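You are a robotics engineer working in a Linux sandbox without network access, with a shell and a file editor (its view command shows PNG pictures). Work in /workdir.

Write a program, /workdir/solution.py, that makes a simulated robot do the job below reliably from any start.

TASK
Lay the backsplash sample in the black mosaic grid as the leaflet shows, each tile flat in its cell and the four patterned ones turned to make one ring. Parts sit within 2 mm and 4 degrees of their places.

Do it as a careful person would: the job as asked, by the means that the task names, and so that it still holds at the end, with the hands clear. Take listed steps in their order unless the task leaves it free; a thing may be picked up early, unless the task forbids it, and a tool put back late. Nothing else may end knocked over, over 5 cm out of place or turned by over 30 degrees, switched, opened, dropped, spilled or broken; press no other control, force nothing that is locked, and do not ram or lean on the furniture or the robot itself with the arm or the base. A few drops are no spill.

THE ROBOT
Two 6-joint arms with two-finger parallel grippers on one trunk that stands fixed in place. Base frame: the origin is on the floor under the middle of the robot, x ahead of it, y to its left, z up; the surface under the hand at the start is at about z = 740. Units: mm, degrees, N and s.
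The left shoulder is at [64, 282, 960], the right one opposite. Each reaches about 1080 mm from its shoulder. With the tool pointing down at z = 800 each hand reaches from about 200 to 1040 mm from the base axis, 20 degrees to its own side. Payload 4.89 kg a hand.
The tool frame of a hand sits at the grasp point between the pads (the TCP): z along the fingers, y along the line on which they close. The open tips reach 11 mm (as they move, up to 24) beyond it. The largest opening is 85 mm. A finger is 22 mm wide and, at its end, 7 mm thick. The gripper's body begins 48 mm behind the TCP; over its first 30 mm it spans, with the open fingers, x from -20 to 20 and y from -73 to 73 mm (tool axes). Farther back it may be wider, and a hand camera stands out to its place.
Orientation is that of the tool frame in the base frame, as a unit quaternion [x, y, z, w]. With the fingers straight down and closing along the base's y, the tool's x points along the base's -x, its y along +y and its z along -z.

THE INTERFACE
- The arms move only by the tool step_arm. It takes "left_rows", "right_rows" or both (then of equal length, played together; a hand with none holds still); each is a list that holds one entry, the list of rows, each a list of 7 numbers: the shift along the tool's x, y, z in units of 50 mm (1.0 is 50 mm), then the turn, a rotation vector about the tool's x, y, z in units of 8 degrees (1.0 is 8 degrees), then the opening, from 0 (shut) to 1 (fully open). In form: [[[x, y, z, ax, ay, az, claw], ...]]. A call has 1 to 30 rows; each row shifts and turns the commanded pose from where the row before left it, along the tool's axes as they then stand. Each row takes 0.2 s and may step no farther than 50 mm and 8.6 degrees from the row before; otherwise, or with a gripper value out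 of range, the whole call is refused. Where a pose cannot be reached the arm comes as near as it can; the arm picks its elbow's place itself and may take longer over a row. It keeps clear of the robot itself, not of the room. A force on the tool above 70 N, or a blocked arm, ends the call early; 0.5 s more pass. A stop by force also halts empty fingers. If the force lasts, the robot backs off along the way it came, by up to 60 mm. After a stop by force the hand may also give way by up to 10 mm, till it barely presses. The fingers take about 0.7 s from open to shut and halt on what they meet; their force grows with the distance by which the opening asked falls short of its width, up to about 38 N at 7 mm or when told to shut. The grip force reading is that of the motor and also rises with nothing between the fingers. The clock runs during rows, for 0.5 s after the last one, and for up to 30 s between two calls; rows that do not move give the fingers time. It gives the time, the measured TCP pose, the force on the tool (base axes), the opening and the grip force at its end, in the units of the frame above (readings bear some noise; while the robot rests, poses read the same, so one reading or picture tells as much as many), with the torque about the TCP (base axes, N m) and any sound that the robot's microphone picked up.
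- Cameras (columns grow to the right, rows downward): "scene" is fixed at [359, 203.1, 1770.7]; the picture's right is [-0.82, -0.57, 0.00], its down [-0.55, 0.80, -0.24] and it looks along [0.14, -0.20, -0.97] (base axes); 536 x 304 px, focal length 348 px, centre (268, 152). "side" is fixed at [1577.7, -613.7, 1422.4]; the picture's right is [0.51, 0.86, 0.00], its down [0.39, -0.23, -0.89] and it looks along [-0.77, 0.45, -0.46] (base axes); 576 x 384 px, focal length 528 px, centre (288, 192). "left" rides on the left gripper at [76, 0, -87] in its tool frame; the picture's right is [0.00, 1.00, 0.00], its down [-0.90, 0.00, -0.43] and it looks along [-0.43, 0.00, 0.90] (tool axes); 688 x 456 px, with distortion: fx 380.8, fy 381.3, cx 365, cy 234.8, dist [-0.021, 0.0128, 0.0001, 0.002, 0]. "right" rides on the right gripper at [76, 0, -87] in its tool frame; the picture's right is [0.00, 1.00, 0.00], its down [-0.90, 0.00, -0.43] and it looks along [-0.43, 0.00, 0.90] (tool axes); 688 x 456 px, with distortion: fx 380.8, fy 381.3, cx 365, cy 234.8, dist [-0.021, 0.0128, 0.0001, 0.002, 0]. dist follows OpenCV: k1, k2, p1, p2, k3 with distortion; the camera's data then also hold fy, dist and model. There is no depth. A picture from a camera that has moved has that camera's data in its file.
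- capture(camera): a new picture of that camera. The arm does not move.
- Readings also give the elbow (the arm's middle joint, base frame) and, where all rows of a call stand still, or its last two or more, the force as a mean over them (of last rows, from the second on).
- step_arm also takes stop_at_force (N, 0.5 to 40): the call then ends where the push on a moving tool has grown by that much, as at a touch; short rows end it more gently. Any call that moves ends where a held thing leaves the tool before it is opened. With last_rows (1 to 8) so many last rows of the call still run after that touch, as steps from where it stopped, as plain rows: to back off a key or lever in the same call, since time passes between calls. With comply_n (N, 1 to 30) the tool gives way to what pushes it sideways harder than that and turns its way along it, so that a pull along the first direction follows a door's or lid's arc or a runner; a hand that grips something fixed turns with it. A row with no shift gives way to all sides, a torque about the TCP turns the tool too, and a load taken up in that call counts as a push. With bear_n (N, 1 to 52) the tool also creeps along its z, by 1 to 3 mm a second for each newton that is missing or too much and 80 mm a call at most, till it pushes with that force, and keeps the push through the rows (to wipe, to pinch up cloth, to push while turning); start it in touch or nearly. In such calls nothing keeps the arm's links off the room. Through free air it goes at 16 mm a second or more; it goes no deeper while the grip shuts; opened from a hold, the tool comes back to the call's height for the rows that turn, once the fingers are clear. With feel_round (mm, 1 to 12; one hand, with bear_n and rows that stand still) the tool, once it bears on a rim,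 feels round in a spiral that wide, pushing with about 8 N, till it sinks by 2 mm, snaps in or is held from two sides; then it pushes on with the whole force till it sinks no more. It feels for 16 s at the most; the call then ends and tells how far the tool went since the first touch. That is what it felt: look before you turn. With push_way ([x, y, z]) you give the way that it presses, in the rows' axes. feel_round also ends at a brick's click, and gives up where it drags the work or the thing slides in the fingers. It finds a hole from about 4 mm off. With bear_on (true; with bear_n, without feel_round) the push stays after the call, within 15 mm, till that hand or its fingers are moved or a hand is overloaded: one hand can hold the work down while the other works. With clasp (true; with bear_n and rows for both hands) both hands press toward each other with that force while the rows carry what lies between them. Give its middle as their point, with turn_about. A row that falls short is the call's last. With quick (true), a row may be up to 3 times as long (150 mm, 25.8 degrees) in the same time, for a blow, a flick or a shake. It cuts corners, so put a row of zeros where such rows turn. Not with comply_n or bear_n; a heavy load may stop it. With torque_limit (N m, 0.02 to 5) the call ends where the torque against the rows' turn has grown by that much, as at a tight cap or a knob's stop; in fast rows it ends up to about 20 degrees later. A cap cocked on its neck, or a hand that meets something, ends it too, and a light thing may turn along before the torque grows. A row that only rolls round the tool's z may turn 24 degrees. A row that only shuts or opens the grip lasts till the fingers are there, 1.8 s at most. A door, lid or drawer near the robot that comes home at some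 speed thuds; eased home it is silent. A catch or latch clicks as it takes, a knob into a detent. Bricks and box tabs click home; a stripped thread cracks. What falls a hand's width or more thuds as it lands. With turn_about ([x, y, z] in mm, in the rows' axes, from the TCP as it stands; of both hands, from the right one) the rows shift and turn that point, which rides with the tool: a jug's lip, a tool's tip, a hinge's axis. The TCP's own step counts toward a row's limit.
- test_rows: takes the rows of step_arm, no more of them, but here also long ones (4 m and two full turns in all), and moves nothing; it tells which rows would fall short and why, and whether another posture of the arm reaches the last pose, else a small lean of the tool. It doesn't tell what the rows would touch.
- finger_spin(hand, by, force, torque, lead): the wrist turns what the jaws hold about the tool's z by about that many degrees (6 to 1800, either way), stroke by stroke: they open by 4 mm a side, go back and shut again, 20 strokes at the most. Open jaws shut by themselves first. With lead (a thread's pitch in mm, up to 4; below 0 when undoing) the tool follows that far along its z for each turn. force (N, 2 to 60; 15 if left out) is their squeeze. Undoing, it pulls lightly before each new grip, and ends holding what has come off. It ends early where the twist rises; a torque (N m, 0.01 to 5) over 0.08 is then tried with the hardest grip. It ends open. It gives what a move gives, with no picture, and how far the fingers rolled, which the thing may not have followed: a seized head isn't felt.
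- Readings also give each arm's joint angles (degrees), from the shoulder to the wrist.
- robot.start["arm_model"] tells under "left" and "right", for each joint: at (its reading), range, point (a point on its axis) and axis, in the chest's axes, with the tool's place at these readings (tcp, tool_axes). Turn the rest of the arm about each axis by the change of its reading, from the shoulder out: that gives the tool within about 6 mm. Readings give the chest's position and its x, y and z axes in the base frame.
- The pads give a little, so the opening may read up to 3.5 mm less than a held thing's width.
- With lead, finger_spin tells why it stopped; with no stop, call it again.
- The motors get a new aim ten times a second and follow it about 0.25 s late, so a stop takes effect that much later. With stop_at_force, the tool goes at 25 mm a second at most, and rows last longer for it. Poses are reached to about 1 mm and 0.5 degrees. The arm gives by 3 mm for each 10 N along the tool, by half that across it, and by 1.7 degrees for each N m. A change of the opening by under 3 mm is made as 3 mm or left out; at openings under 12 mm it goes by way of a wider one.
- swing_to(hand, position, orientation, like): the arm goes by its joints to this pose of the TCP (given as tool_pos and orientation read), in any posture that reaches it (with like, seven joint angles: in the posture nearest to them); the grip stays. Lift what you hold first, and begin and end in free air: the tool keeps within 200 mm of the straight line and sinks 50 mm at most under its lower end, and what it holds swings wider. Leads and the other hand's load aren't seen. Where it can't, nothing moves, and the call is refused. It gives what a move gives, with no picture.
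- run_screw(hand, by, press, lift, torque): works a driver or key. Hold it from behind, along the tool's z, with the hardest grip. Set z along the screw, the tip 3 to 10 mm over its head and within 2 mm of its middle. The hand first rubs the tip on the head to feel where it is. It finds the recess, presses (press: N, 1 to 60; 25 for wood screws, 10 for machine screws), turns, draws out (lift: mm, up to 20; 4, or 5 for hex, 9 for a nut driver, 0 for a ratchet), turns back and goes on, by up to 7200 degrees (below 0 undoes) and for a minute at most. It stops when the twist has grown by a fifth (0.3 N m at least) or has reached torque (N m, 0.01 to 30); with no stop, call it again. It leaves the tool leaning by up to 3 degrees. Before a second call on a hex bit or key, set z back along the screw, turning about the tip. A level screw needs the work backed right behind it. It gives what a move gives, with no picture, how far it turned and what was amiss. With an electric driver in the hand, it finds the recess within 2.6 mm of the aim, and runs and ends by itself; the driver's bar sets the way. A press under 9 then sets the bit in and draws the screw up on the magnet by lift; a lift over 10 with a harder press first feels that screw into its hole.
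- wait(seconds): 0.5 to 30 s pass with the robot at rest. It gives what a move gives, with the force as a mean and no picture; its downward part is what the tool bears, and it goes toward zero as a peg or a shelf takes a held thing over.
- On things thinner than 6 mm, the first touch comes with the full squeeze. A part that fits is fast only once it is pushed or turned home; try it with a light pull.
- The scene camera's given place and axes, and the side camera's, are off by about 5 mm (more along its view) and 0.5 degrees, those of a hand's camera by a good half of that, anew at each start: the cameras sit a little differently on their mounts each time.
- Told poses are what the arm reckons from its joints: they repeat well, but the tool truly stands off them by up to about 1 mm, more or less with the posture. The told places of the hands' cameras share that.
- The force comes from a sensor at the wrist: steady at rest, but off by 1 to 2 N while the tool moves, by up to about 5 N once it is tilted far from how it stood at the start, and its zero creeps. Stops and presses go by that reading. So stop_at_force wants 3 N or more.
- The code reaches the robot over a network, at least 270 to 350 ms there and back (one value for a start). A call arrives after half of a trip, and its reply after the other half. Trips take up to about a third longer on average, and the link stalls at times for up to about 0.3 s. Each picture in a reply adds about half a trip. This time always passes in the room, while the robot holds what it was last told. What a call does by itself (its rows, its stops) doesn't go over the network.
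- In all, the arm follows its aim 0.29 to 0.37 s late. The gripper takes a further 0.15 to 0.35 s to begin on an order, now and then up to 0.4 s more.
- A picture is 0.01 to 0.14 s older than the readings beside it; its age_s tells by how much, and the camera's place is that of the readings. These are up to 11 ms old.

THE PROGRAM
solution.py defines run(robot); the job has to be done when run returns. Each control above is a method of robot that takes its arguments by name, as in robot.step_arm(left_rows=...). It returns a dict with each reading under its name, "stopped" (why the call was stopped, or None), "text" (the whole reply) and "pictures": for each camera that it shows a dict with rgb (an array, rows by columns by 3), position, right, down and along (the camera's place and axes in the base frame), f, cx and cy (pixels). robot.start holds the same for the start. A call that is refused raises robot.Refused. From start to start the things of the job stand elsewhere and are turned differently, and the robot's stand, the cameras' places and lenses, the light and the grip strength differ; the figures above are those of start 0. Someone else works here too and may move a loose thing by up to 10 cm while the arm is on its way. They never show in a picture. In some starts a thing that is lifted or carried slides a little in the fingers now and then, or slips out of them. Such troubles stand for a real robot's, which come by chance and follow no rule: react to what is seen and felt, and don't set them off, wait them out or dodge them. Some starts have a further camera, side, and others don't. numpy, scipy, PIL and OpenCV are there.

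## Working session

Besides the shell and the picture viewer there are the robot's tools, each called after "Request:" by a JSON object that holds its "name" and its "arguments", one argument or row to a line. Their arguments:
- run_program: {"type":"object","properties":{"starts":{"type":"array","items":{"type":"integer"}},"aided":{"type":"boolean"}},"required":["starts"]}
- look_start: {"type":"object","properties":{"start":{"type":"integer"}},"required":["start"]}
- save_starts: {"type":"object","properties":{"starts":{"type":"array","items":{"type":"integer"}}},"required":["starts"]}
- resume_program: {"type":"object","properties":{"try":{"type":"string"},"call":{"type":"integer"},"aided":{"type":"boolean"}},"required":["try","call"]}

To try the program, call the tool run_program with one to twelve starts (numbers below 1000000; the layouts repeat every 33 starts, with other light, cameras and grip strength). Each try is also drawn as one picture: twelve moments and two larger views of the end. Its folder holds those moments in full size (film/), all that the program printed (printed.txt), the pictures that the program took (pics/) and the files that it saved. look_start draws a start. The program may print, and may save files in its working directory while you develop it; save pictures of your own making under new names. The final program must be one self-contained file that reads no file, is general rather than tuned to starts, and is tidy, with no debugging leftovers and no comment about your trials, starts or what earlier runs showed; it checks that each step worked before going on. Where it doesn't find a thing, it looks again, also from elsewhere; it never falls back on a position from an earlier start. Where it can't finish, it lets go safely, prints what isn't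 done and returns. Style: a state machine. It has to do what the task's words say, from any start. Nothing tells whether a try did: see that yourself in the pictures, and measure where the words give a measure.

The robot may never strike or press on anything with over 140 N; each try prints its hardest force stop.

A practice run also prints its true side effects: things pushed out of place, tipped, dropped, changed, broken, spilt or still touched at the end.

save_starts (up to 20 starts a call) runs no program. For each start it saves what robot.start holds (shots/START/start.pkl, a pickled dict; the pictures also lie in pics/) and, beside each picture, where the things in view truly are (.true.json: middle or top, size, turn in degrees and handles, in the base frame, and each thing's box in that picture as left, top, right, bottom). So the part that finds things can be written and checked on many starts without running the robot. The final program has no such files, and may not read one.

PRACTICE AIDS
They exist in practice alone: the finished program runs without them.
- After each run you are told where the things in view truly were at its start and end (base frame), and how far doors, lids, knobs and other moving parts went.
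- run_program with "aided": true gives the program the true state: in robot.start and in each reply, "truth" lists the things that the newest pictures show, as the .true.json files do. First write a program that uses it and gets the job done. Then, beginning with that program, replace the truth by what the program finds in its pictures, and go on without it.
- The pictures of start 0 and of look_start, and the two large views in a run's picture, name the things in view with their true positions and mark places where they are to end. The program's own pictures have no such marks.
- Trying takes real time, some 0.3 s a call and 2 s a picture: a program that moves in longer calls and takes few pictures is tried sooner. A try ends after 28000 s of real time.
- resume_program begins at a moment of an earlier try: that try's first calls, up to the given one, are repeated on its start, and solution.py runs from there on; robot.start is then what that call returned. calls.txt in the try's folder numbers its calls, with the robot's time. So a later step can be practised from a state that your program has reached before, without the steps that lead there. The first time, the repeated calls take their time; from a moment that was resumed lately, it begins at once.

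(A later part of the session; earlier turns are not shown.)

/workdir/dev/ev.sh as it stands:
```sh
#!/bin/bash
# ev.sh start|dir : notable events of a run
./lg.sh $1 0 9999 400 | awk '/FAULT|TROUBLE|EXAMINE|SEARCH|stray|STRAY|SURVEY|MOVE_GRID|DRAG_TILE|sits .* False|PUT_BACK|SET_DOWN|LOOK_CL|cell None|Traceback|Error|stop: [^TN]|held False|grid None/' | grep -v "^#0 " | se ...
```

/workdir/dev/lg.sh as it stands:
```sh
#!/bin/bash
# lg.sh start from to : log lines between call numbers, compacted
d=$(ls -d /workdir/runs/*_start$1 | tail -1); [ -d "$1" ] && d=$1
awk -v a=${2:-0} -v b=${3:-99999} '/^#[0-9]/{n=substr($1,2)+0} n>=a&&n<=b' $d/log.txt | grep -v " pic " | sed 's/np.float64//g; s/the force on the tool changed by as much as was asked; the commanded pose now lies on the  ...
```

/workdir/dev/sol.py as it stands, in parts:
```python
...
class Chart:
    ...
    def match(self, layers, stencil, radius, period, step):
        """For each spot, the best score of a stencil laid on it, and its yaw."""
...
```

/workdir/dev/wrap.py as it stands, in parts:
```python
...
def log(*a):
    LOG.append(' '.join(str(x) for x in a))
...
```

Request:
{"name": "run_program", "arguments": {
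  "starts": [109,111,88,89,90,91,92,93],
  "aided": true
}}

```text
start 109: the program ran to its end; ended at 1394 s after 841 calls; force stops 2, the hardest at 70 N; side effects: none; picture: runs/018_start109/film.png
truly, at the start (base frame, mm): mosaic grid middle [840.0, -15.0, 750.0], turned -89.0 degrees; patterned tile middle [648.0, 71.0, 745.0], turned -91.0 degrees; long white tile middle [848.0, 148.0, 745.0], turned 0.0 degrees; green tile middle [626.0, 145.0, 745.0], turned 178.0 degrees; blue liner tile middle [676.0, 306.0, 748.0], turned 175.0 degrees; patterned tile middle [821.0, -440.0, 745.0], turned 157.0 degrees; long white tile middle [926.0, -363.0, 745.0], turned -2.0 degrees; green tile middle [816.0, -319.0, 745.0], turned -85.0 degrees; blue liner tile middle [739.0, -288.0, 748.0], turned 85.0 degrees; patterned tile middle [876.0, 229.0, 745.0], turned 2.0 degrees; long white tile middle [968.0, 248.0, 745.0], turned 70.0 degrees; green tile middle [644.0, 245.0, 745.0], turned -83.0 degrees; blue liner tile middle [757.0, 207.0, 748.0], turned -14.0 degrees; patterned tile middle [802.0, -211.0, 745.0], turned 7.0 degrees; long white tile middle [956.0, -250.0, 745.0], turned -135.0 degrees; green tile middle [677.0, -211.0, 745.0], turned -118.0 degrees
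truly, at the end (base frame, mm): mosaic grid middle [836.0, -16.0, 750.0], turned -89.0 degrees; patterned tile middle [862.0, -41.0, 760.0], turned -89.0 degrees; long white tile middle [836.0, -94.0, 760.0], turned 0.0 degrees; green tile middle [756.0, 61.0, 760.0], turned -179.0 degrees; blue liner tile middle [721.0, -69.0, 763.0], turned 91.0 degrees; patterned tile middle [810.0, -42.0, 760.0], turned -179.0 degrees; long white tile middle [834.0, 62.0, 760.0], turned 1.0 degrees; green tile middle [758.0, -95.0, 760.0], turned -90.0 degrees; blue liner tile middle [949.0, -67.0, 763.0], turned 91.0 degrees; patterned tile middle [861.0, 11.0, 760.0], turned 1.0 degrees; long white tile middle [758.0, -17.0, 760.0], turned 90.0 degrees; green tile middle [912.0, 63.0, 760.0], turned -89.0 degrees; blue liner tile middle [947.0, 37.0, 765.0], turned -89.0 degrees; patterned tile middle [809.0, 10.0, 760.0], turned 91.0 degrees; long white tile middle [913.0, -15.0, 760.0], turned -89.0 degrees; green tile middle [914.0, -93.0, 760.0], turned -89.0 degrees
carry: the long white tile left the hand
pick: the blue liner tile left the hand
carry: the blue liner tile does not show between the fingers
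carry: the blue liner tile does not show between the fingers
carry: the blue liner tile does not show between the fingers
carry: the blue liner tile does not show between the fingers
carry: the blue liner tile does not show between the fingers
carry: the blue liner tile does not show between the fingers
pick: the blue liner tile left the hand
Done: all tiles are laid.
calls 841 pics 136 t 1394 cpu 123

start 111: the program ran to its end; ended at 1165 s after 632 calls; force stops 0; side effects: none; picture: runs/018_start111/film.png
truly, at the start (base frame, mm): mosaic grid middle [810.0, -28.0, 750.0], turned -90.0 degrees; patterned tile middle [867.0, 229.0, 745.0], turned 143.0 degrees; long white tile middle [917.0, 148.0, 745.0], turned 0.0 degrees; green tile middle [746.0, 138.0, 745.0], turned -105.0 degrees; blue liner tile middle [766.0, 310.0, 748.0], turned 6.0 degrees; patterned tile middle [948.0, -190.0, 745.0], turned 96.0 degrees; long white tile middle [816.0, -216.0, 745.0], turned 175.0 degrees; green tile middle [858.0, -423.0, 745.0], turned -124.0 degrees; blue liner tile middle [676.0, -336.0, 748.0], turned -2.0 degrees; patterned tile middle [766.0, 233.0, 745.0], turned 2.0 degrees; long white tile middle [1002.0, 247.0, 745.0], turned -103.0 degrees; green tile middle [658.0, 252.0, 745.0], turned 154.0 degrees; blue liner tile middle [627.0, 9.0, 748.0], turned 78.0 degrees; patterned tile middle [922.0, -317.0, 745.0], turned -5.0 degrees; long white tile middle [819.0, -318.0, 745.0], turned 7.0 degrees; green tile middle [697.0, -221.0, 745.0], turned -61.0 degrees
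truly, at the end (base frame, mm): mosaic grid middle [804.0, -30.0, 750.0], turned -90.0 degrees; patterned tile middle [778.0, -55.0, 760.0], turned 179.0 degrees; long white tile middle [803.0, -108.0, 760.0], turned 0.0 degrees; green tile middle [882.0, 48.0, 760.0], turned -90.0 degrees; blue liner tile middle [917.0, 22.0, 763.0], turned 90.0 degrees; patterned tile middle [778.0, -4.0, 760.0], turned 89.0 degrees; long white tile middle [804.0, 48.0, 760.0], turned 180.0 degrees; green tile middle [881.0, -108.0, 760.0], turned -91.0 degrees; blue liner tile middle [690.0, -81.0, 763.0], turned -91.0 degrees; patterned tile middle [829.0, -3.0, 760.0], turned 0.0 degrees; long white tile middle [725.0, -29.0, 760.0], turned -90.0 degrees; green tile middle [725.0, -107.0, 760.0], turned 180.0 degrees; blue liner tile middle [690.0, 22.0, 763.0], turned 90.0 degrees; patterned tile middle [829.0, -55.0, 760.0], turned -90.0 degrees; long white tile middle [881.0, -30.0, 760.0], turned 90.0 degrees; green tile middle [726.0, 48.0, 760.0], turned -90.0 degrees
Done: all tiles are laid.
calls 632 pics 94 t 1164 cpu 85

start 88: the program ran to its end; ended at 1026 s after 562 calls; force stops 0; side effects: none; picture: runs/018_start88/film.png
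truly, at the start (base frame, mm): mosaic grid middle [793.0, -23.0, 750.0], turned -90.0 degrees; patterned tile middle [706.0, 154.0, 745.0], turned -114.0 degrees; long white tile middle [889.0, 148.0, 745.0], turned -10.0 degrees; green tile middle [955.0, 234.0, 745.0], turned 118.0 degrees; blue liner tile middle [674.0, 300.0, 748.0], turned -9.0 degrees; patterned tile middle [703.0, -206.0, 745.0], turned 28.0 degrees; long white tile middle [818.0, -236.0, 745.0], turned -32.0 degrees; green tile middle [797.0, -453.0, 745.0], turned 176.0 degrees; blue liner tile middle [673.0, -346.0, 748.0], turned 3.0 degrees; patterned tile middle [731.0, 239.0, 745.0], turned -2.0 degrees; long white tile middle [834.0, 234.0, 745.0], turned 3.0 degrees; green tile middle [646.0, 234.0, 745.0], turned -15.0 degrees; blue liner tile middle [802.0, 301.0, 748.0], turned -4.0 degrees; patterned tile middle [622.0, -188.0, 745.0], turned 1.0 degrees; long white tile middle [915.0, -438.0, 745.0], turned 151.0 degrees; green tile middle [658.0, -286.0, 745.0], turned -92.0 degrees
truly, at the end (base frame, mm): mosaic grid middle [729.0, -24.0, 750.0], turned -90.0 degrees; patterned tile middle [703.0, -51.0, 760.0], turned 180.0 degrees; long white tile middle [730.0, 54.0, 760.0], turned -1.0 degrees; green tile middle [651.0, -102.0, 760.0], turned 90.0 degrees; blue liner tile middle [616.0, 28.0, 763.0], turned -90.0 degrees; patterned tile middle [703.0, 1.0, 760.0], turned 90.0 degrees; long white tile middle [651.0, -24.0, 760.0], turned -90.0 degrees; green tile middle [807.0, 53.0, 760.0], turned 180.0 degrees; blue liner tile middle [615.0, -75.0, 763.0], turned 90.0 degrees; patterned tile middle [755.0, -51.0, 760.0], turned -90.0 degrees; long white tile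 middle [729.0, -103.0, 760.0], turned 0.0 degrees; green tile middle [652.0, 54.0, 760.0], turned 0.0 degrees; blue liner tile middle [844.0, 26.0, 763.0], turned -90.0 degrees; patterned tile middle [756.0, 2.0, 760.0], turned 0.0 degrees; long white tile middle [807.0, -25.0, 760.0], turned 89.0 degrees; green tile middle [807.0, -103.0, 760.0], turned -90.0 degrees
move_grid: the fingers meet nothing within 5.0 mm of the expected height
pick: the long white tile left the hand
Done: all tiles are laid.
calls 562 pics 86 t 1026 cpu 78

start 89: the program ran to its end; ended at 1097 s after 648 calls; force stops 1, the hardest at 70 N; side effects: none; picture: runs/018_start89/film.png
truly, at the start (base frame, mm): mosaic grid middle [810.0, -28.0, 750.0], turned -90.0 degrees; patterned tile middle [741.0, 131.0, 745.0], turned -93.0 degrees; long white tile middle [864.0, 147.0, 745.0], turned 3.0 degrees; green tile middle [619.0, -122.0, 745.0], turned 1.0 degrees; blue liner tile middle [719.0, 297.0, 748.0], turned -14.0 degrees; patterned tile middle [676.0, -205.0, 745.0], turned -10.0 degrees; long white tile middle [792.0, -203.0, 745.0], turned 27.0 degrees; green tile middle [626.0, 15.0, 745.0], turned -87.0 degrees; blue liner tile middle [655.0, -374.0, 748.0], turned 38.0 degrees; patterned tile middle [749.0, 223.0, 745.0], turned 71.0 degrees; long white tile middle [895.0, 221.0, 745.0], turned -8.0 degrees; green tile middle [665.0, 201.0, 745.0], turned 80.0 degrees; blue liner tile middle [913.0, 289.0, 748.0], turned -10.0 degrees; patterned tile middle [811.0, -381.0, 745.0], turned -21.0 degrees; long white tile middle [839.0, -295.0, 745.0], turned 9.0 degrees; green tile middle [663.0, -278.0, 745.0], turned -91.0 degrees
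truly, at the end (base frame, mm): mosaic grid middle [808.0, -32.0, 750.0], turned -92.0 degrees; patterned tile middle [781.0, -56.0, 760.0], turned 178.0 degrees; long white tile middle [805.0, -109.0, 760.0], turned -2.0 degrees; green tile middle [888.0, 44.0, 760.0], turned -2.0 degrees; blue liner tile middle [697.0, 23.0, 763.0], turned -92.0 degrees; patterned tile middle [833.0, -58.0, 760.0], turned -92.0 degrees; long white tile middle [886.0, -34.0, 760.0], turned 88.0 degrees; green tile middle [728.0, -106.0, 760.0], turned -92.0 degrees; blue liner tile middle [920.0, -88.0, 763.0], turned 88.0 degrees; patterned tile middle [783.0, -5.0, 760.0], turned 88.0 degrees; long white tile middle [810.0, 46.0, 760.0], turned -2.0 degrees; green tile middle [732.0, 48.0, 760.0], turned 88.0 degrees; blue liner tile middle [923.0, 17.0, 763.0], turned -92.0 degrees; patterned tile middle [835.0, -6.0, 760.0], turned -2.0 degrees; long white tile middle [731.0, -29.0, 760.0], turned 88.0 degrees; green tile middle [883.0, -113.0, 760.0], turned -92.0 degrees
pick: the fingers stay 2.3 mm short of their grasp
Done: all tiles are laid.
calls 648 pics 101 t 1097 cpu 83

start 90: the program ran to its end; ended at 1046 s after 568 calls; force stops 0; side effects: none; picture: runs/018_start90/film.png
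truly, at the start (base frame, mm): mosaic grid middle [631.0, 40.0, 750.0], turned 174.0 degrees; patterned tile middle [455.0, -91.0, 745.0], turned 5.0 degrees; long white tile middle [453.0, 52.0, 745.0], turned 83.0 degrees; green tile middle [598.0, -150.0, 745.0], turned -91.0 degrees; blue liner tile middle [304.0, -126.0, 748.0], turned 104.0 degrees; patterned tile middle [954.0, 132.0, 745.0], turned -49.0 degrees; long white tile middle [817.0, 12.0, 745.0], turned 90.0 degrees; green tile middle [812.0, -118.0, 745.0], turned 78.0 degrees; blue liner tile middle [956.0, 29.0, 748.0], turned 155.0 degrees; patterned tile middle [295.0, 18.0, 745.0], turned -88.0 degrees; long white tile middle [375.0, 9.0, 745.0], turned 79.0 degrees; green tile middle [388.0, -90.0, 745.0], turned -3.0 degrees; blue liner tile middle [337.0, 216.0, 748.0], turned -96.0 degrees; patterned tile middle [885.0, -72.0, 745.0], turned -177.0 degrees; long white tile middle [828.0, 134.0, 745.0], turned 72.0 degrees; green tile middle [930.0, -151.0, 745.0], turned 24.0 degrees
truly, at the end (base frame, mm): mosaic grid middle [631.0, 40.0, 750.0], turned 174.0 degrees; patterned tile middle [659.0, 63.0, 760.0], turned -6.0 degrees; long white tile middle [553.0, 48.0, 760.0], turned 84.0 degrees; green tile middle [562.0, 126.0, 760.0], turned -96.0 degrees; blue liner tile middle [568.0, -67.0, 763.0], turned 174.0 degrees; patterned tile middle [608.0, 69.0, 760.0], turned 84.0 degrees; long white tile middle [623.0, -37.0, 760.0], turned 174.0 degrees; green tile middle [701.0, -45.0, 760.0], turned 84.0 degrees; blue liner tile middle [672.0, -79.0, 763.0], turned 174.0 degrees; patterned tile middle [655.0, 11.0, 760.0], turned -96.0 degrees; long white tile middle [709.0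, 32.0, 760.0], turned 84.0 degrees; green tile middle [546.0, -30.0, 760.0], turned -6.0 degrees; blue liner tile middle [592.0, 159.0, 763.0], turned 174.0 degrees; patterned tile middle [603.0, 17.0, 760.0], turned 174.0 degrees; long white tile middle [639.0, 117.0, 760.0], turned -6.0 degrees; green tile middle [716.0, 110.0, 760.0], turned -6.0 degrees
Done: all tiles are laid.
calls 568 pics 81 t 1046 cpu 81

start 91: the program ran to its end; ended at 1044 s after 630 calls; force stops 0; side effects: none; picture: runs/018_start91/film.png
truly, at the start (base frame, mm): mosaic grid middle [827.0, -20.0, 750.0], turned -88.0 degrees; patterned tile middle [764.0, 155.0, 745.0], turned -93.0 degrees; long white tile middle [876.0, 148.0, 745.0], turned 3.0 degrees; green tile middle [644.0, 155.0, 745.0], turned -104.0 degrees; blue liner tile middle [680.0, 309.0, 748.0], turned 7.0 degrees; patterned tile middle [709.0, -185.0, 745.0], turned 174.0 degrees; long white tile middle [833.0, -210.0, 745.0], turned 11.0 degrees; green tile middle [643.0, -261.0, 745.0], turned 82.0 degrees; blue liner tile middle [898.0, -423.0, 748.0], turned 160.0 degrees; patterned tile middle [745.0, 223.0, 745.0], turned 10.0 degrees; long white tile middle [878.0, 225.0, 745.0], turned -5.0 degrees; green tile middle [647.0, 230.0, 745.0], turned -100.0 degrees; blue liner tile middle [822.0, 280.0, 748.0], turned 1.0 degrees; patterned tile middle [728.0, -288.0, 745.0], turned -16.0 degrees; long white tile middle [840.0, -325.0, 745.0], turned 12.0 degrees; green tile middle [697.0, -364.0, 745.0], turned 175.0 degrees
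truly, at the end (base frame, mm): mosaic grid middle [817.0, -22.0, 750.0], turned -89.0 degrees; patterned tile middle [844.0, -47.0, 760.0], turned -89.0 degrees; long white tile middle [815.0, 55.0, 760.0], turned 1.0 degrees; green tile middle [893.0, 58.0, 760.0], turned -89.0 degrees; blue liner tile middle [930.0, 34.0, 763.0], turned 91.0 degrees; patterned tile middle [792.0, -49.0, 760.0], turned -179.0 degrees; long white tile middle [739.0, -24.0, 760.0], turned 91.0 degrees; green tile middle [737.0, 54.0, 760.0], turned 92.0 degrees; blue liner tile middle [933.0, -72.0, 763.0], turned 91.0 degrees; patterned tile middle [791.0, 3.0, 760.0], turned 92.0 degrees; long white tile middle [819.0, -100.0, 760.0], turned 1.0 degrees; green tile middle [741.0, -102.0, 760.0], turned -89.0 degrees; blue liner tile middle [704.0, -77.0, 763.0], turned -89.0 degrees; patterned tile middle [843.0, 5.0, 760.0], turned 1.0 degrees; long white tile middle [895.0, -20.0, 760.0], turned 91.0 degrees; green tile middle [897.0, -99.0, 760.0], turned -179.0 degrees
pick: the fingers stay 4.4 mm short of their grasp
Done: all tiles are laid.
calls 630 pics 98 t 1044 cpu 86

start 92: the program ran to its end; ended at 1127 s after 638 calls; force stops 3, the hardest at 70 N; side effects: none; picture: runs/018_start92/film.png
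truly, at the start (base frame, mm): mosaic grid middle [810.0, -28.0, 750.0], turned -90.0 degrees; patterned tile middle [768.0, 136.0, 745.0], turned -100.0 degrees; long white tile middle [880.0, 154.0, 745.0], turned 3.0 degrees; green tile middle [659.0, 155.0, 745.0], turned -78.0 degrees; blue liner tile middle [692.0, 290.0, 748.0], turned -9.0 degrees; patterned tile middle [790.0, -295.0, 745.0], turned -108.0 degrees; long white tile middle [896.0, -197.0, 745.0], turned 2.0 degrees; green tile middle [646.0, -194.0, 745.0], turned -100.0 degrees; blue liner tile middle [640.0, -386.0, 748.0], turned 76.0 degrees; patterned tile middle [745.0, 223.0, 745.0], turned 4.0 degrees; long white tile middle [965.0, 249.0, 745.0], turned -24.0 degrees; green tile middle [658.0, 231.0, 745.0], turned -88.0 degrees; blue liner tile middle [814.0, 304.0, 748.0], turned -174.0 degrees; patterned tile middle [780.0, -208.0, 745.0], turned -166.0 degrees; long white tile middle [939.0, -311.0, 745.0], turned 63.0 degrees; green tile middle [653.0, -285.0, 745.0], turned 7.0 degrees
truly, at the end (base frame, mm): mosaic grid middle [846.0, -26.0, 750.0], turned -90.0 degrees; patterned tile middle [872.0, -52.0, 760.0], turned -90.0 degrees; long white tile middle [768.0, -26.0, 760.0], turned 90.0 degrees; green tile middle [768.0, -104.0, 760.0], turned -90.0 degrees; blue liner tile middle [960.0, 27.0, 763.0], turned -90.0 degrees; patterned tile middle [820.0, 0.0, 760.0], turned 90.0 degrees; long white tile middle [846.0, 52.0, 760.0], turned 0.0 degrees; green tile middle [923.0, 53.0, 760.0], turned -90.0 degrees; blue liner tile middle [731.0, -77.0, 763.0], turned 90.0 degrees; patterned tile middle [872.0, 0.0, 760.0], turned 0.0 degrees; long white tile middle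 [846.0, -105.0, 760.0], turned 0.0 degrees; green tile middle [767.0, 52.0, 760.0], turned -90.0 degrees; blue liner tile middle [733.0, 26.0, 763.0], turned -90.0 degrees; patterned tile middle [820.0, -52.0, 760.0], turned 179.0 degrees; long white tile middle [924.0, -26.0, 760.0], turned 90.0 degrees; green tile middle [924.0, -104.0, 760.0], turned 0.0 degrees
carry: the patterned tile left the hand
carry: the patterned tile left the hand
carry: the long white tile left the hand
Done: all tiles are laid.
calls 638 pics 101 t 1127 cpu 90

start 93: the program ran to its end; ended at 1092 s after 600 calls; force stops 0; side effects: none; picture: runs/018_start93/film.png
truly, at the start (base frame, mm): mosaic grid middle [578.0, -40.0, 750.0], turned 0.0 degrees; patterned tile middle [465.0, -225.0, 745.0], turned 5.0 degrees; long white tile middle [418.0, -63.0, 745.0], turned 93.0 degrees; green tile middle [392.0, -167.0, 745.0], turned 1.0 degrees; blue liner tile middle [249.0, -184.0, 748.0], turned 78.0 degrees; patterned tile middle [768.0, -43.0, 745.0], turned -69.0 degrees; long white tile middle [747.0, 99.0, 745.0], turned -94.0 degrees; green tile middle [770.0, -119.0, 745.0], turned 18.0 degrees; blue liner tile middle [997.0, 36.0, 748.0], turned -91.0 degrees; patterned tile middle [338.0, -63.0, 745.0], turned 15.0 degrees; long white tile middle [376.0, 77.0, 745.0], turned -76.0 degrees; green tile middle [318.0, -202.0, 745.0], turned 0.0 degrees; blue liner tile middle [293.0, 42.0, 748.0], turned -99.0 degrees; patterned tile middle [858.0, -63.0, 745.0], turned -164.0 degrees; long white tile middle [845.0, 55.0, 745.0], turned -87.0 degrees; green tile middle [934.0, -158.0, 745.0], turned -64.0 degrees
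truly, at the end (base frame, mm): mosaic grid middle [578.0, -40.0, 750.0], turned 0.0 degrees; patterned tile middle [604.0, -15.0, 760.0], turned 0.0 degrees; long white tile middle [500.0, -41.0, 760.0], turned 90.0 degrees; green tile middle [656.0, -119.0, 760.0], turned 0.0 degrees; blue liner tile middle [629.0, -155.0, 763.0], turned 0.0 degrees; patterned tile middle [604.0, -66.0, 760.0], turned -91.0 degrees; long white tile middle [578.0, 37.0, 760.0], turned 180.0 degrees; green tile middle [500.0, 37.0, 760.0], turned 0.0 degrees; blue liner tile middle [527.0, 74.0, 763.0], turned -180.0 degrees; patterned tile middle [552.0, -14.0, 760.0], turned 90.0 degrees; long white tile middle [578.0, -118.0, 760.0], turned 0.0 degrees; green tile middle [656.0, 37.0, 760.0], turned 0.0 degrees; blue liner tile middle [630.0, 73.0, 763.0], turned -180.0 degrees; patterned tile middle [552.0, -66.0, 760.0], turned -179.0 degrees; long white tile middle [656.0, -40.0, 760.0], turned -90.0 degrees; green tile middle [500.0, -119.0, 760.0], turned -90.0 degrees
pick: the left arm has no way to [ 248. -183.  831.]
Done: all tiles are laid.
calls 600 pics 88 t 1092 cpu 81
```

```bash
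cd /workdir/dev; cat > t24.py <<'E'
import re,glob,sys,numpy as np
for d in sorted(glob.glob(f'/workdir/runs/{sys.argv[1]}_*')):
    R=[]
    for l in open(d+'/log.txt'):
        m=re.match(r'\s+TAP (\d+) (\w+) h (\S+) F (\S+) more (\[.*?\]) at .* true off (\[.*?\]) tilt (\d+)',l)
        if m:
            off=eval(m[6]); more=eval(m[5]) or [0]*4; known=np.hypot(*off[:2])<15
            R.append((int(m[1]),m[2][0],float(m[3]),float(m[4]),*more,off[2] if known else None))
    for side in 'lr':
        A=np.array([r[2:8] for r in R if r[1]==side and r[8]==0])
        if len(A): print(d[-8:],side,len(A),'h %.2f..%.2f sd %.2f'%(A[:,0].min(),A[:,0].max(),A[:,0].std()),'| h+.3F %.2f sd %.2f'%((A[:,0]+.3*A[:,1]).mean(),(A[:,0]+.3*A[:,1]).std()),'| bear %.2f..%.2f sd %.2f'%(A[:,4].min(),A[:,4].max(),A[:,4].std()),'| b+.3F %.2f sd %.2f'%((A[:,4]+.3*A[:,5]).mean(),(A[:,4]+.3*A[:,5]).std()), 'F %.1f'%A[:,5].mean())
    print('    other:',[(r[0],r[1],r[2],r[6],r[8]) for r in R if r[8]!=0])
E
python3 t24.py 018
```

```text
start109 l 6 h 1.60..1.80 sd 0.07 | h+.3F 2.27 sd 0.17 | bear 1.50..1.80 sd 0.09 | b+.3F 3.21 sd 0.27 F 5.1
start109 r 8 h 0.80..1.20 sd 0.12 | h+.3F 1.21 sd 0.13 | bear 0.70..1.00 sd 0.09 | b+.3F 2.52 sd 0.19 F 5.4
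    other: [(12, 'r', 1.0, 1.0, None), (13, 'l', 5.0, 5.0, 2.0), (13, 'l', 5.3, 5.3, 2.0), (13, 'l', 5.3, 5.2, 2.0), (13, 'l', 5.0, 5.1, 2.0), (12, 'l', 1.7, 1.7, None)]
start111 l 12 h 0.00..0.50 sd 0.15 | h+.3F 0.45 sd 0.16 | bear -0.10..0.40 sd 0.14 | b+.3F 1.71 sd 0.40 F 5.1
start111 r 7 h -0.10..0.40 sd 0.16 | h+.3F 0.61 sd 0.15 | bear -0.10..0.40 sd 0.16 | b+.3F 1.73 sd 0.29 F 5.2
    other: [(15, 'r', 0.0, 0.0, None)]
_start88 l 9 h 0.40..0.70 sd 0.11 | h+.3F 1.07 sd 0.13 | bear 0.30..0.60 sd 0.11 | b+.3F 2.11 sd 0.24 F 5.4
_start88 r 6 h 0.50..0.70 sd 0.07 | h+.3F 0.81 sd 0.13 | bear 0.50..0.70 sd 0.07 | b+.3F 2.19 sd 0.23 F 5.4
    other: [(1, 'l', 0.6, 0.5, 3.0), (15, 'r', 0.6, 0.6, None)]
_start89 l 9 h 0.60..0.90 sd 0.10 | h+.3F 1.13 sd 0.14 | bear 0.50..0.90 sd 0.12 | b+.3F 2.15 sd 0.25 F 4.9
_start89 r 7 h 0.70..0.90 sd 0.08 | h+.3F 1.29 sd 0.14 | bear 0.70..0.90 sd 0.08 | b+.3F 2.30 sd 0.22 F 4.9
    other: [(14, 'r', 0.8, 0.7, None)]
_start90 l 8 h 1.00..1.20 sd 0.07 | h+.3F 1.21 sd 0.10 | bear 0.90..1.10 sd 0.05 | b+.3F 2.49 sd 0.19 F 5.0
_start90 r 7 h 0.70..1.00 sd 0.09 | h+.3F 1.11 sd 0.11 | bear 0.70..0.90 sd 0.06 | b+.3F 2.23 sd 0.15 F 4.8
    other: [(15, 'r', 1.1, 1.1, None)]
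_start91 l 10 h 0.30..0.60 sd 0.08 | h+.3F 0.87 sd 0.14 | bear 0.30..0.50 sd 0.07 | b+.3F 1.89 sd 0.13 F 4.9
_start91 r 6 h 0.40..0.70 sd 0.11 | h+.3F 0.90 sd 0.16 | bear 0.40..0.60 sd 0.09 | b+.3F 2.11 sd 0.09 F 5.3
    other: [(12, 'r', 0.6, 0.5, None)]
_start92 l 9 h 0.70..0.90 sd 0.07 | h+.3F 1.31 sd 0.15 | bear 0.60..0.80 sd 0.05 | b+.3F 2.22 sd 0.11 F 5.1
_start92 r 6 h 0.00..0.40 sd 0.15 | h+.3F 0.88 sd 0.24 | bear 0.00..0.40 sd 0.13 | b+.3F 1.64 sd 0.08 F 4.9
    other: [(15, 'r', 0.4, 0.4, None)]
_start93 l 9 h 0.40..0.60 sd 0.06 | h+.3F 0.83 sd 0.25 | bear 0.40..0.50 sd 0.04 | b+.3F 1.94 sd 0.17 F 4.9
_start93 r 6 h 0.40..0.60 sd 0.07 | h+.3F 0.80 sd 0.13 | bear 0.30..0.50 sd 0.08 | b+.3F 1.97 sd 0.16 F 5.2
    other: [(12, 'r', 3.8, 3.7, 2.0), (15, 'l', 0.7, 0.6, None)]
```

```bash
cd /workdir/dev; for s in 109 89 92 88; do echo "== $s"; ./ev.sh $s 165 | grep -A1 -B3 -i "force\|MOVE_GRID" | grep -i "force\|MOVE_GRID\|TROUBLE\|stop" | grep -v "TOUCH.*w 0.0"; done; ./ev.sh 109 130 | tail -42
```

```text
== 109
#64 t=144 MOVE_GRID Drag None ('right' 'hook' 4 180) [750.8 -15.8 778.7 0.9] shift [-84.0 -1.3]
   #76 stop: stopped in row 9 (right hand): the force on the tool passed its limit at 70 N (the readings are from after the stop); the commanded pose is now the meas
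#80 t=171 MOVE_GRID Drag None ('left' 'hook' 4 180) [726.2 -16.6 778.7 0.8] shift [-59.0 -0.8]
   #632 stop: stopped in row 2 (left hand): the force on the tool passed its limit at 70 N (the readings are from after the stop); the commanded pose is now the meas
  TROUBLE the blue liner tile left the hand
#801 t=1326 MOVE_GRID Shove None ('left' 'shove' 1 0 0) [601.0 -18.1 755.2 0.8] shift [90.1 1.3]
== 89
#82 t=179 MOVE_GRID Drag None ('right' 'hook' 4 180) [722.0 -27.0 778.7 -0.2] shift [-64.0 0.3]
   #94 stop: stopped in row 13 (right hand): the force on the tool passed its limit at 70 N (the readings are from after the stop); the commanded pose is now the mea
#314 t=562 MOVE_GRID Drag None ('left' 'hook' 10 180) [673.5 -106.8 778.7 -0.5] shift [-14.0 0.1]
   #537 stop: stopped in row 4 (left hand): TOUCH [] [643.0 24.8 789.7] F [0.5 -0.5 0.4] w 16.0
#580 t=988 MOVE_GRID Shove None ('left' 'shove' 1 0 0) [598.0 -24.8 755.2 -1.9] shift [73.9 -2.5]
   #588 stop: stopped in row 5 (left hand): TOUCH [] [607.3 -25.8 754.2] F [0.2 -0.5 0.5] w 84.8
#624 t=1052 MOVE_GRID Shove None ('left' 'shove' 1 0 180) [603.7 -25.8 755.2 -181.8] shift [67.4 -2.1]
   #633 stop: stopped in row 14 (left hand): TOUCH [] [655.0 -27.9 754.7] F [0.4 -0.4 0.6] w 84.8
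== 92
#46 t=96 MOVE_GRID Drag None ('left' 'hook' 4 180) [721.3 -28.2 778.7 0.3] shift [-59.0 -0.4]
   #58 stop: stopped in row 12 (left hand): the force on the tool passed its limit at 70 N (the readings are from after the stop); the commanded pose is now the meas
#62 t=145 MOVE_GRID Drag None ('right' 'hook' 4 180) [677.7 -27.0 778.7 0.2] shift [-19.0 -0.1]
   #74 stop: stopped in row 3 (right hand): the force on the tool passed its limit at 70 N (the readings are from after the stop); the commanded pose is now the meas
#110 t=224 MOVE_GRID Drag None ('left' 'hook' 4 180) [727.4 -25.9 778.7 0.2] shift [-64.0 -0.2]
   #123 stop: stopped in row 2 (left hand): the force on the tool passed its limit at 70 N (the readings are from after the stop); the commanded pose is now the meas
   #141 stop: stopped in row 4 (left hand): TOUCH [] [781.4 2.0 783.1] F [-0.5 -0.6 1.5] w 47.9
#618 t=1087 MOVE_GRID Shove None ('left' 'shove' 1 0 0) [599.0 -25.3 755.2 0.2] shift [103.0 0.3]
== 88
#47 t=100 MOVE_GRID Drag None ('left' 'hook' 4 180) [705.0 -21.9 778.7 -0.4] shift [-44.0 0.3]
  TROUBLE the fingers meet nothing within 5.0 mm of the expected height
#58 t=142 MOVE_GRID Drag None ('right' 'hook' 4 180) [705.1 -21.9 778.7 -0.4] shift [-44.0 0.3]
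   held False [-0.3 0.0 -24.7 0.0 0.9 0.0] err [-1.1 3.3 -1.0] 0.3 tilt 40
  TROUBLE the blue liner tile does not show between the fingers
   held False [-0.3 0.0 -24.7 0.0 0.9 0.0] err [-1.4 3.2 -0.3] -0.2 tilt 40
  TROUBLE the blue liner tile does not show between the fingers
   held False [-0.3 0.0 -24.7 0.0 0.9 0.0] err [-0.9 2.8 -0.3] -0.3 tilt 40
  TROUBLE the blue liner tile does not show between the fingers
#673 t=1125 PUT_BACK 
#675 t=1128 SET_DOWN 
   #676 stop: stopped in row 12 (left hand): TOUCH [] [909.3 130.8 774.9] F [-0.5 -0.5 1.6] w 19.2
#679 t=1137 SEARCH [909.0 131.0]['blue liner']
   held False [21.5 0.0 -24.6 0.0 0.1 0.0] err [-1.1 0.8 -2.0] -0.0 tilt 43
  TROUBLE the blue liner tile does not show between the fingers
   held False [21.5 0.0 -24.6 0.0 0.1 0.0] err [-0.8 1.4 -2.4] 0.0 tilt 43
  TROUBLE the blue liner tile does not show between the fingers
   held False [21.5 0.0 -24.6 0.0 0.1 0.0] err [-1.3 1.1 -1.6] 0.0 tilt 43
  TROUBLE the blue liner tile does not show between the fingers
#699 t=1167 PUT_BACK 
#701 t=1171 SET_DOWN 
   #702 stop: stopped in row 11 (left hand): TOUCH [] [891.8 139.7 775.1] F [-0.4 -0.3 0.5] w 19.2
#705 t=1179 SEARCH [892.0 140.0]['blue liner']
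   grid None
   #739 stop: stopped in row 5 (left hand): TOUCH [] [871.9 38.2 800.0] F [-1.0 -0.7 2.1] w 0.0
#742 t=1242 EXAMINE [('blue liner' [871.0 38.0])]
   stray [869.5 37.3 767.4 5.0 -2.3 91.1] err [-0.5 -0.7 2.4] 1.1 tilt 45
#748 t=1246 PICK blue liner STRAY [869.5 37.3 767.4 5.0 -2.3 91.1] ('left' 0 0) -> cell 13
   see_stray True [869.0 37.1 767.3 5.0 -1.9 90.3] err [-1.0 -0.9 2.3] 0.3 tilt 45
   #756 stop: stopped in row 3 (left hand): the held thing left the tool; the commanded pose is now the measured one [] [869.1 37.
  TROUBLE the blue liner tile left the hand
#758 t=1263 SEARCH [869.0 38.0]['blue liner']
#761 t=1266 EXAMINE [('blue liner' [870.0 40.0])]
   sits 13 False mis None true off [-2.0 -1.2 2.0] 0 tilt 45
   stray [870.6 37.9 766.2 -19.3 -0.8 91.1] err [1.6 0.9 1.2] 0.1 tilt 45
   #772 stop: stopped in row 5 (left hand): TOUCH [] [871.2 37.9 799.7] F [-1.4 -0.4 3.6] w 0.0
#775 t=1289 EXAMINE [('blue liner' [871.0 38.0])]
   stray [870.4 41.1 762.2 22.0 2.7 89.8] err [1.4 4.1 -2.8] -1.2 tilt 45
#781 t=1294 DRAG_TILE Drag ('blue liner' [870.4 41.1 762.2 22.0 2.7 89.8] True) ('left' 0 7 15) [867.4 39.3 799.4 13.6 -6.4 -25.1]
   #786 stop: stopped in row 5 (left hand): TOUCH [] [867.5 39.6 801.2] F [-1.7 -0.9 2.6] w 0.0
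#789 t=1309 EXAMINE [('blue liner' [872.0 37.0])]
#801 t=1326 MOVE_GRID Shove None ('left' 'shove' 1 0 0) [601.0 -18.1 755.2 0.8] shift [90.1 1.3]
   sits 12 False mis 4.0 true off [-1.1 -104.1 0.0] 0
#819 t=1358 EXAMINE [('blue liner' [722.0 35.0])]
   #830 stop: stopped in row 5 (left hand): TOUCH [] [721.7 35.0 796.4] F [-1.0 -0.4 2.6] w 0.0
```

```bash
cd /workdir/dev; wc -l parts/*; ls; ls ../
```

```text
   178 parts/10_base.py
   201 parts/20_view.py
   196 parts/30_find.py
   161 parts/40_room.py
   297 parts/45_world.py
   219 parts/50_arm.py
   504 parts/60_plan.py
   531 parts/70_job.py
  2287 total
a.png
a.txt
b.png
build.sh
cache
cam0.py
collect.py
common.py
data.py
draw.py
ds.py
ds0.py
dump.py
dumpall.py
dumpn.py
e_drag.py
ev.sh
exp.sh
kin0.py
lg.sh
lib0.py
m0.png
m1.png
m2.png
mk.sh
mkst.py
mkw2.py
mkworld.py
mont.py
o.png
old60.py
old70.py
parts
replay.py
show.py
sol.py
soldev.py
soldev015.py
soldev016.py
soldev017.py
soldev018.py
st.py
t1.py
t10.py
t11.py
t12.py
t13.py
t14.py
t15.py
t16.py
t17.py
t18.py
t19.py
t2.py
t20.py
t21.py
t22.py
t23.py
t24.py
t3.py
t4.py
t5.py
t6.py
t7.py
t8.py
t9.py
t_det.py
t_g.py
t_m.py
t_miss.py
t_plan.py
t_rib.py
t_room.py
t_st.py
t_stuck.py
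wrap.py
dev
pics
runs
shots
solution.py
start0
```

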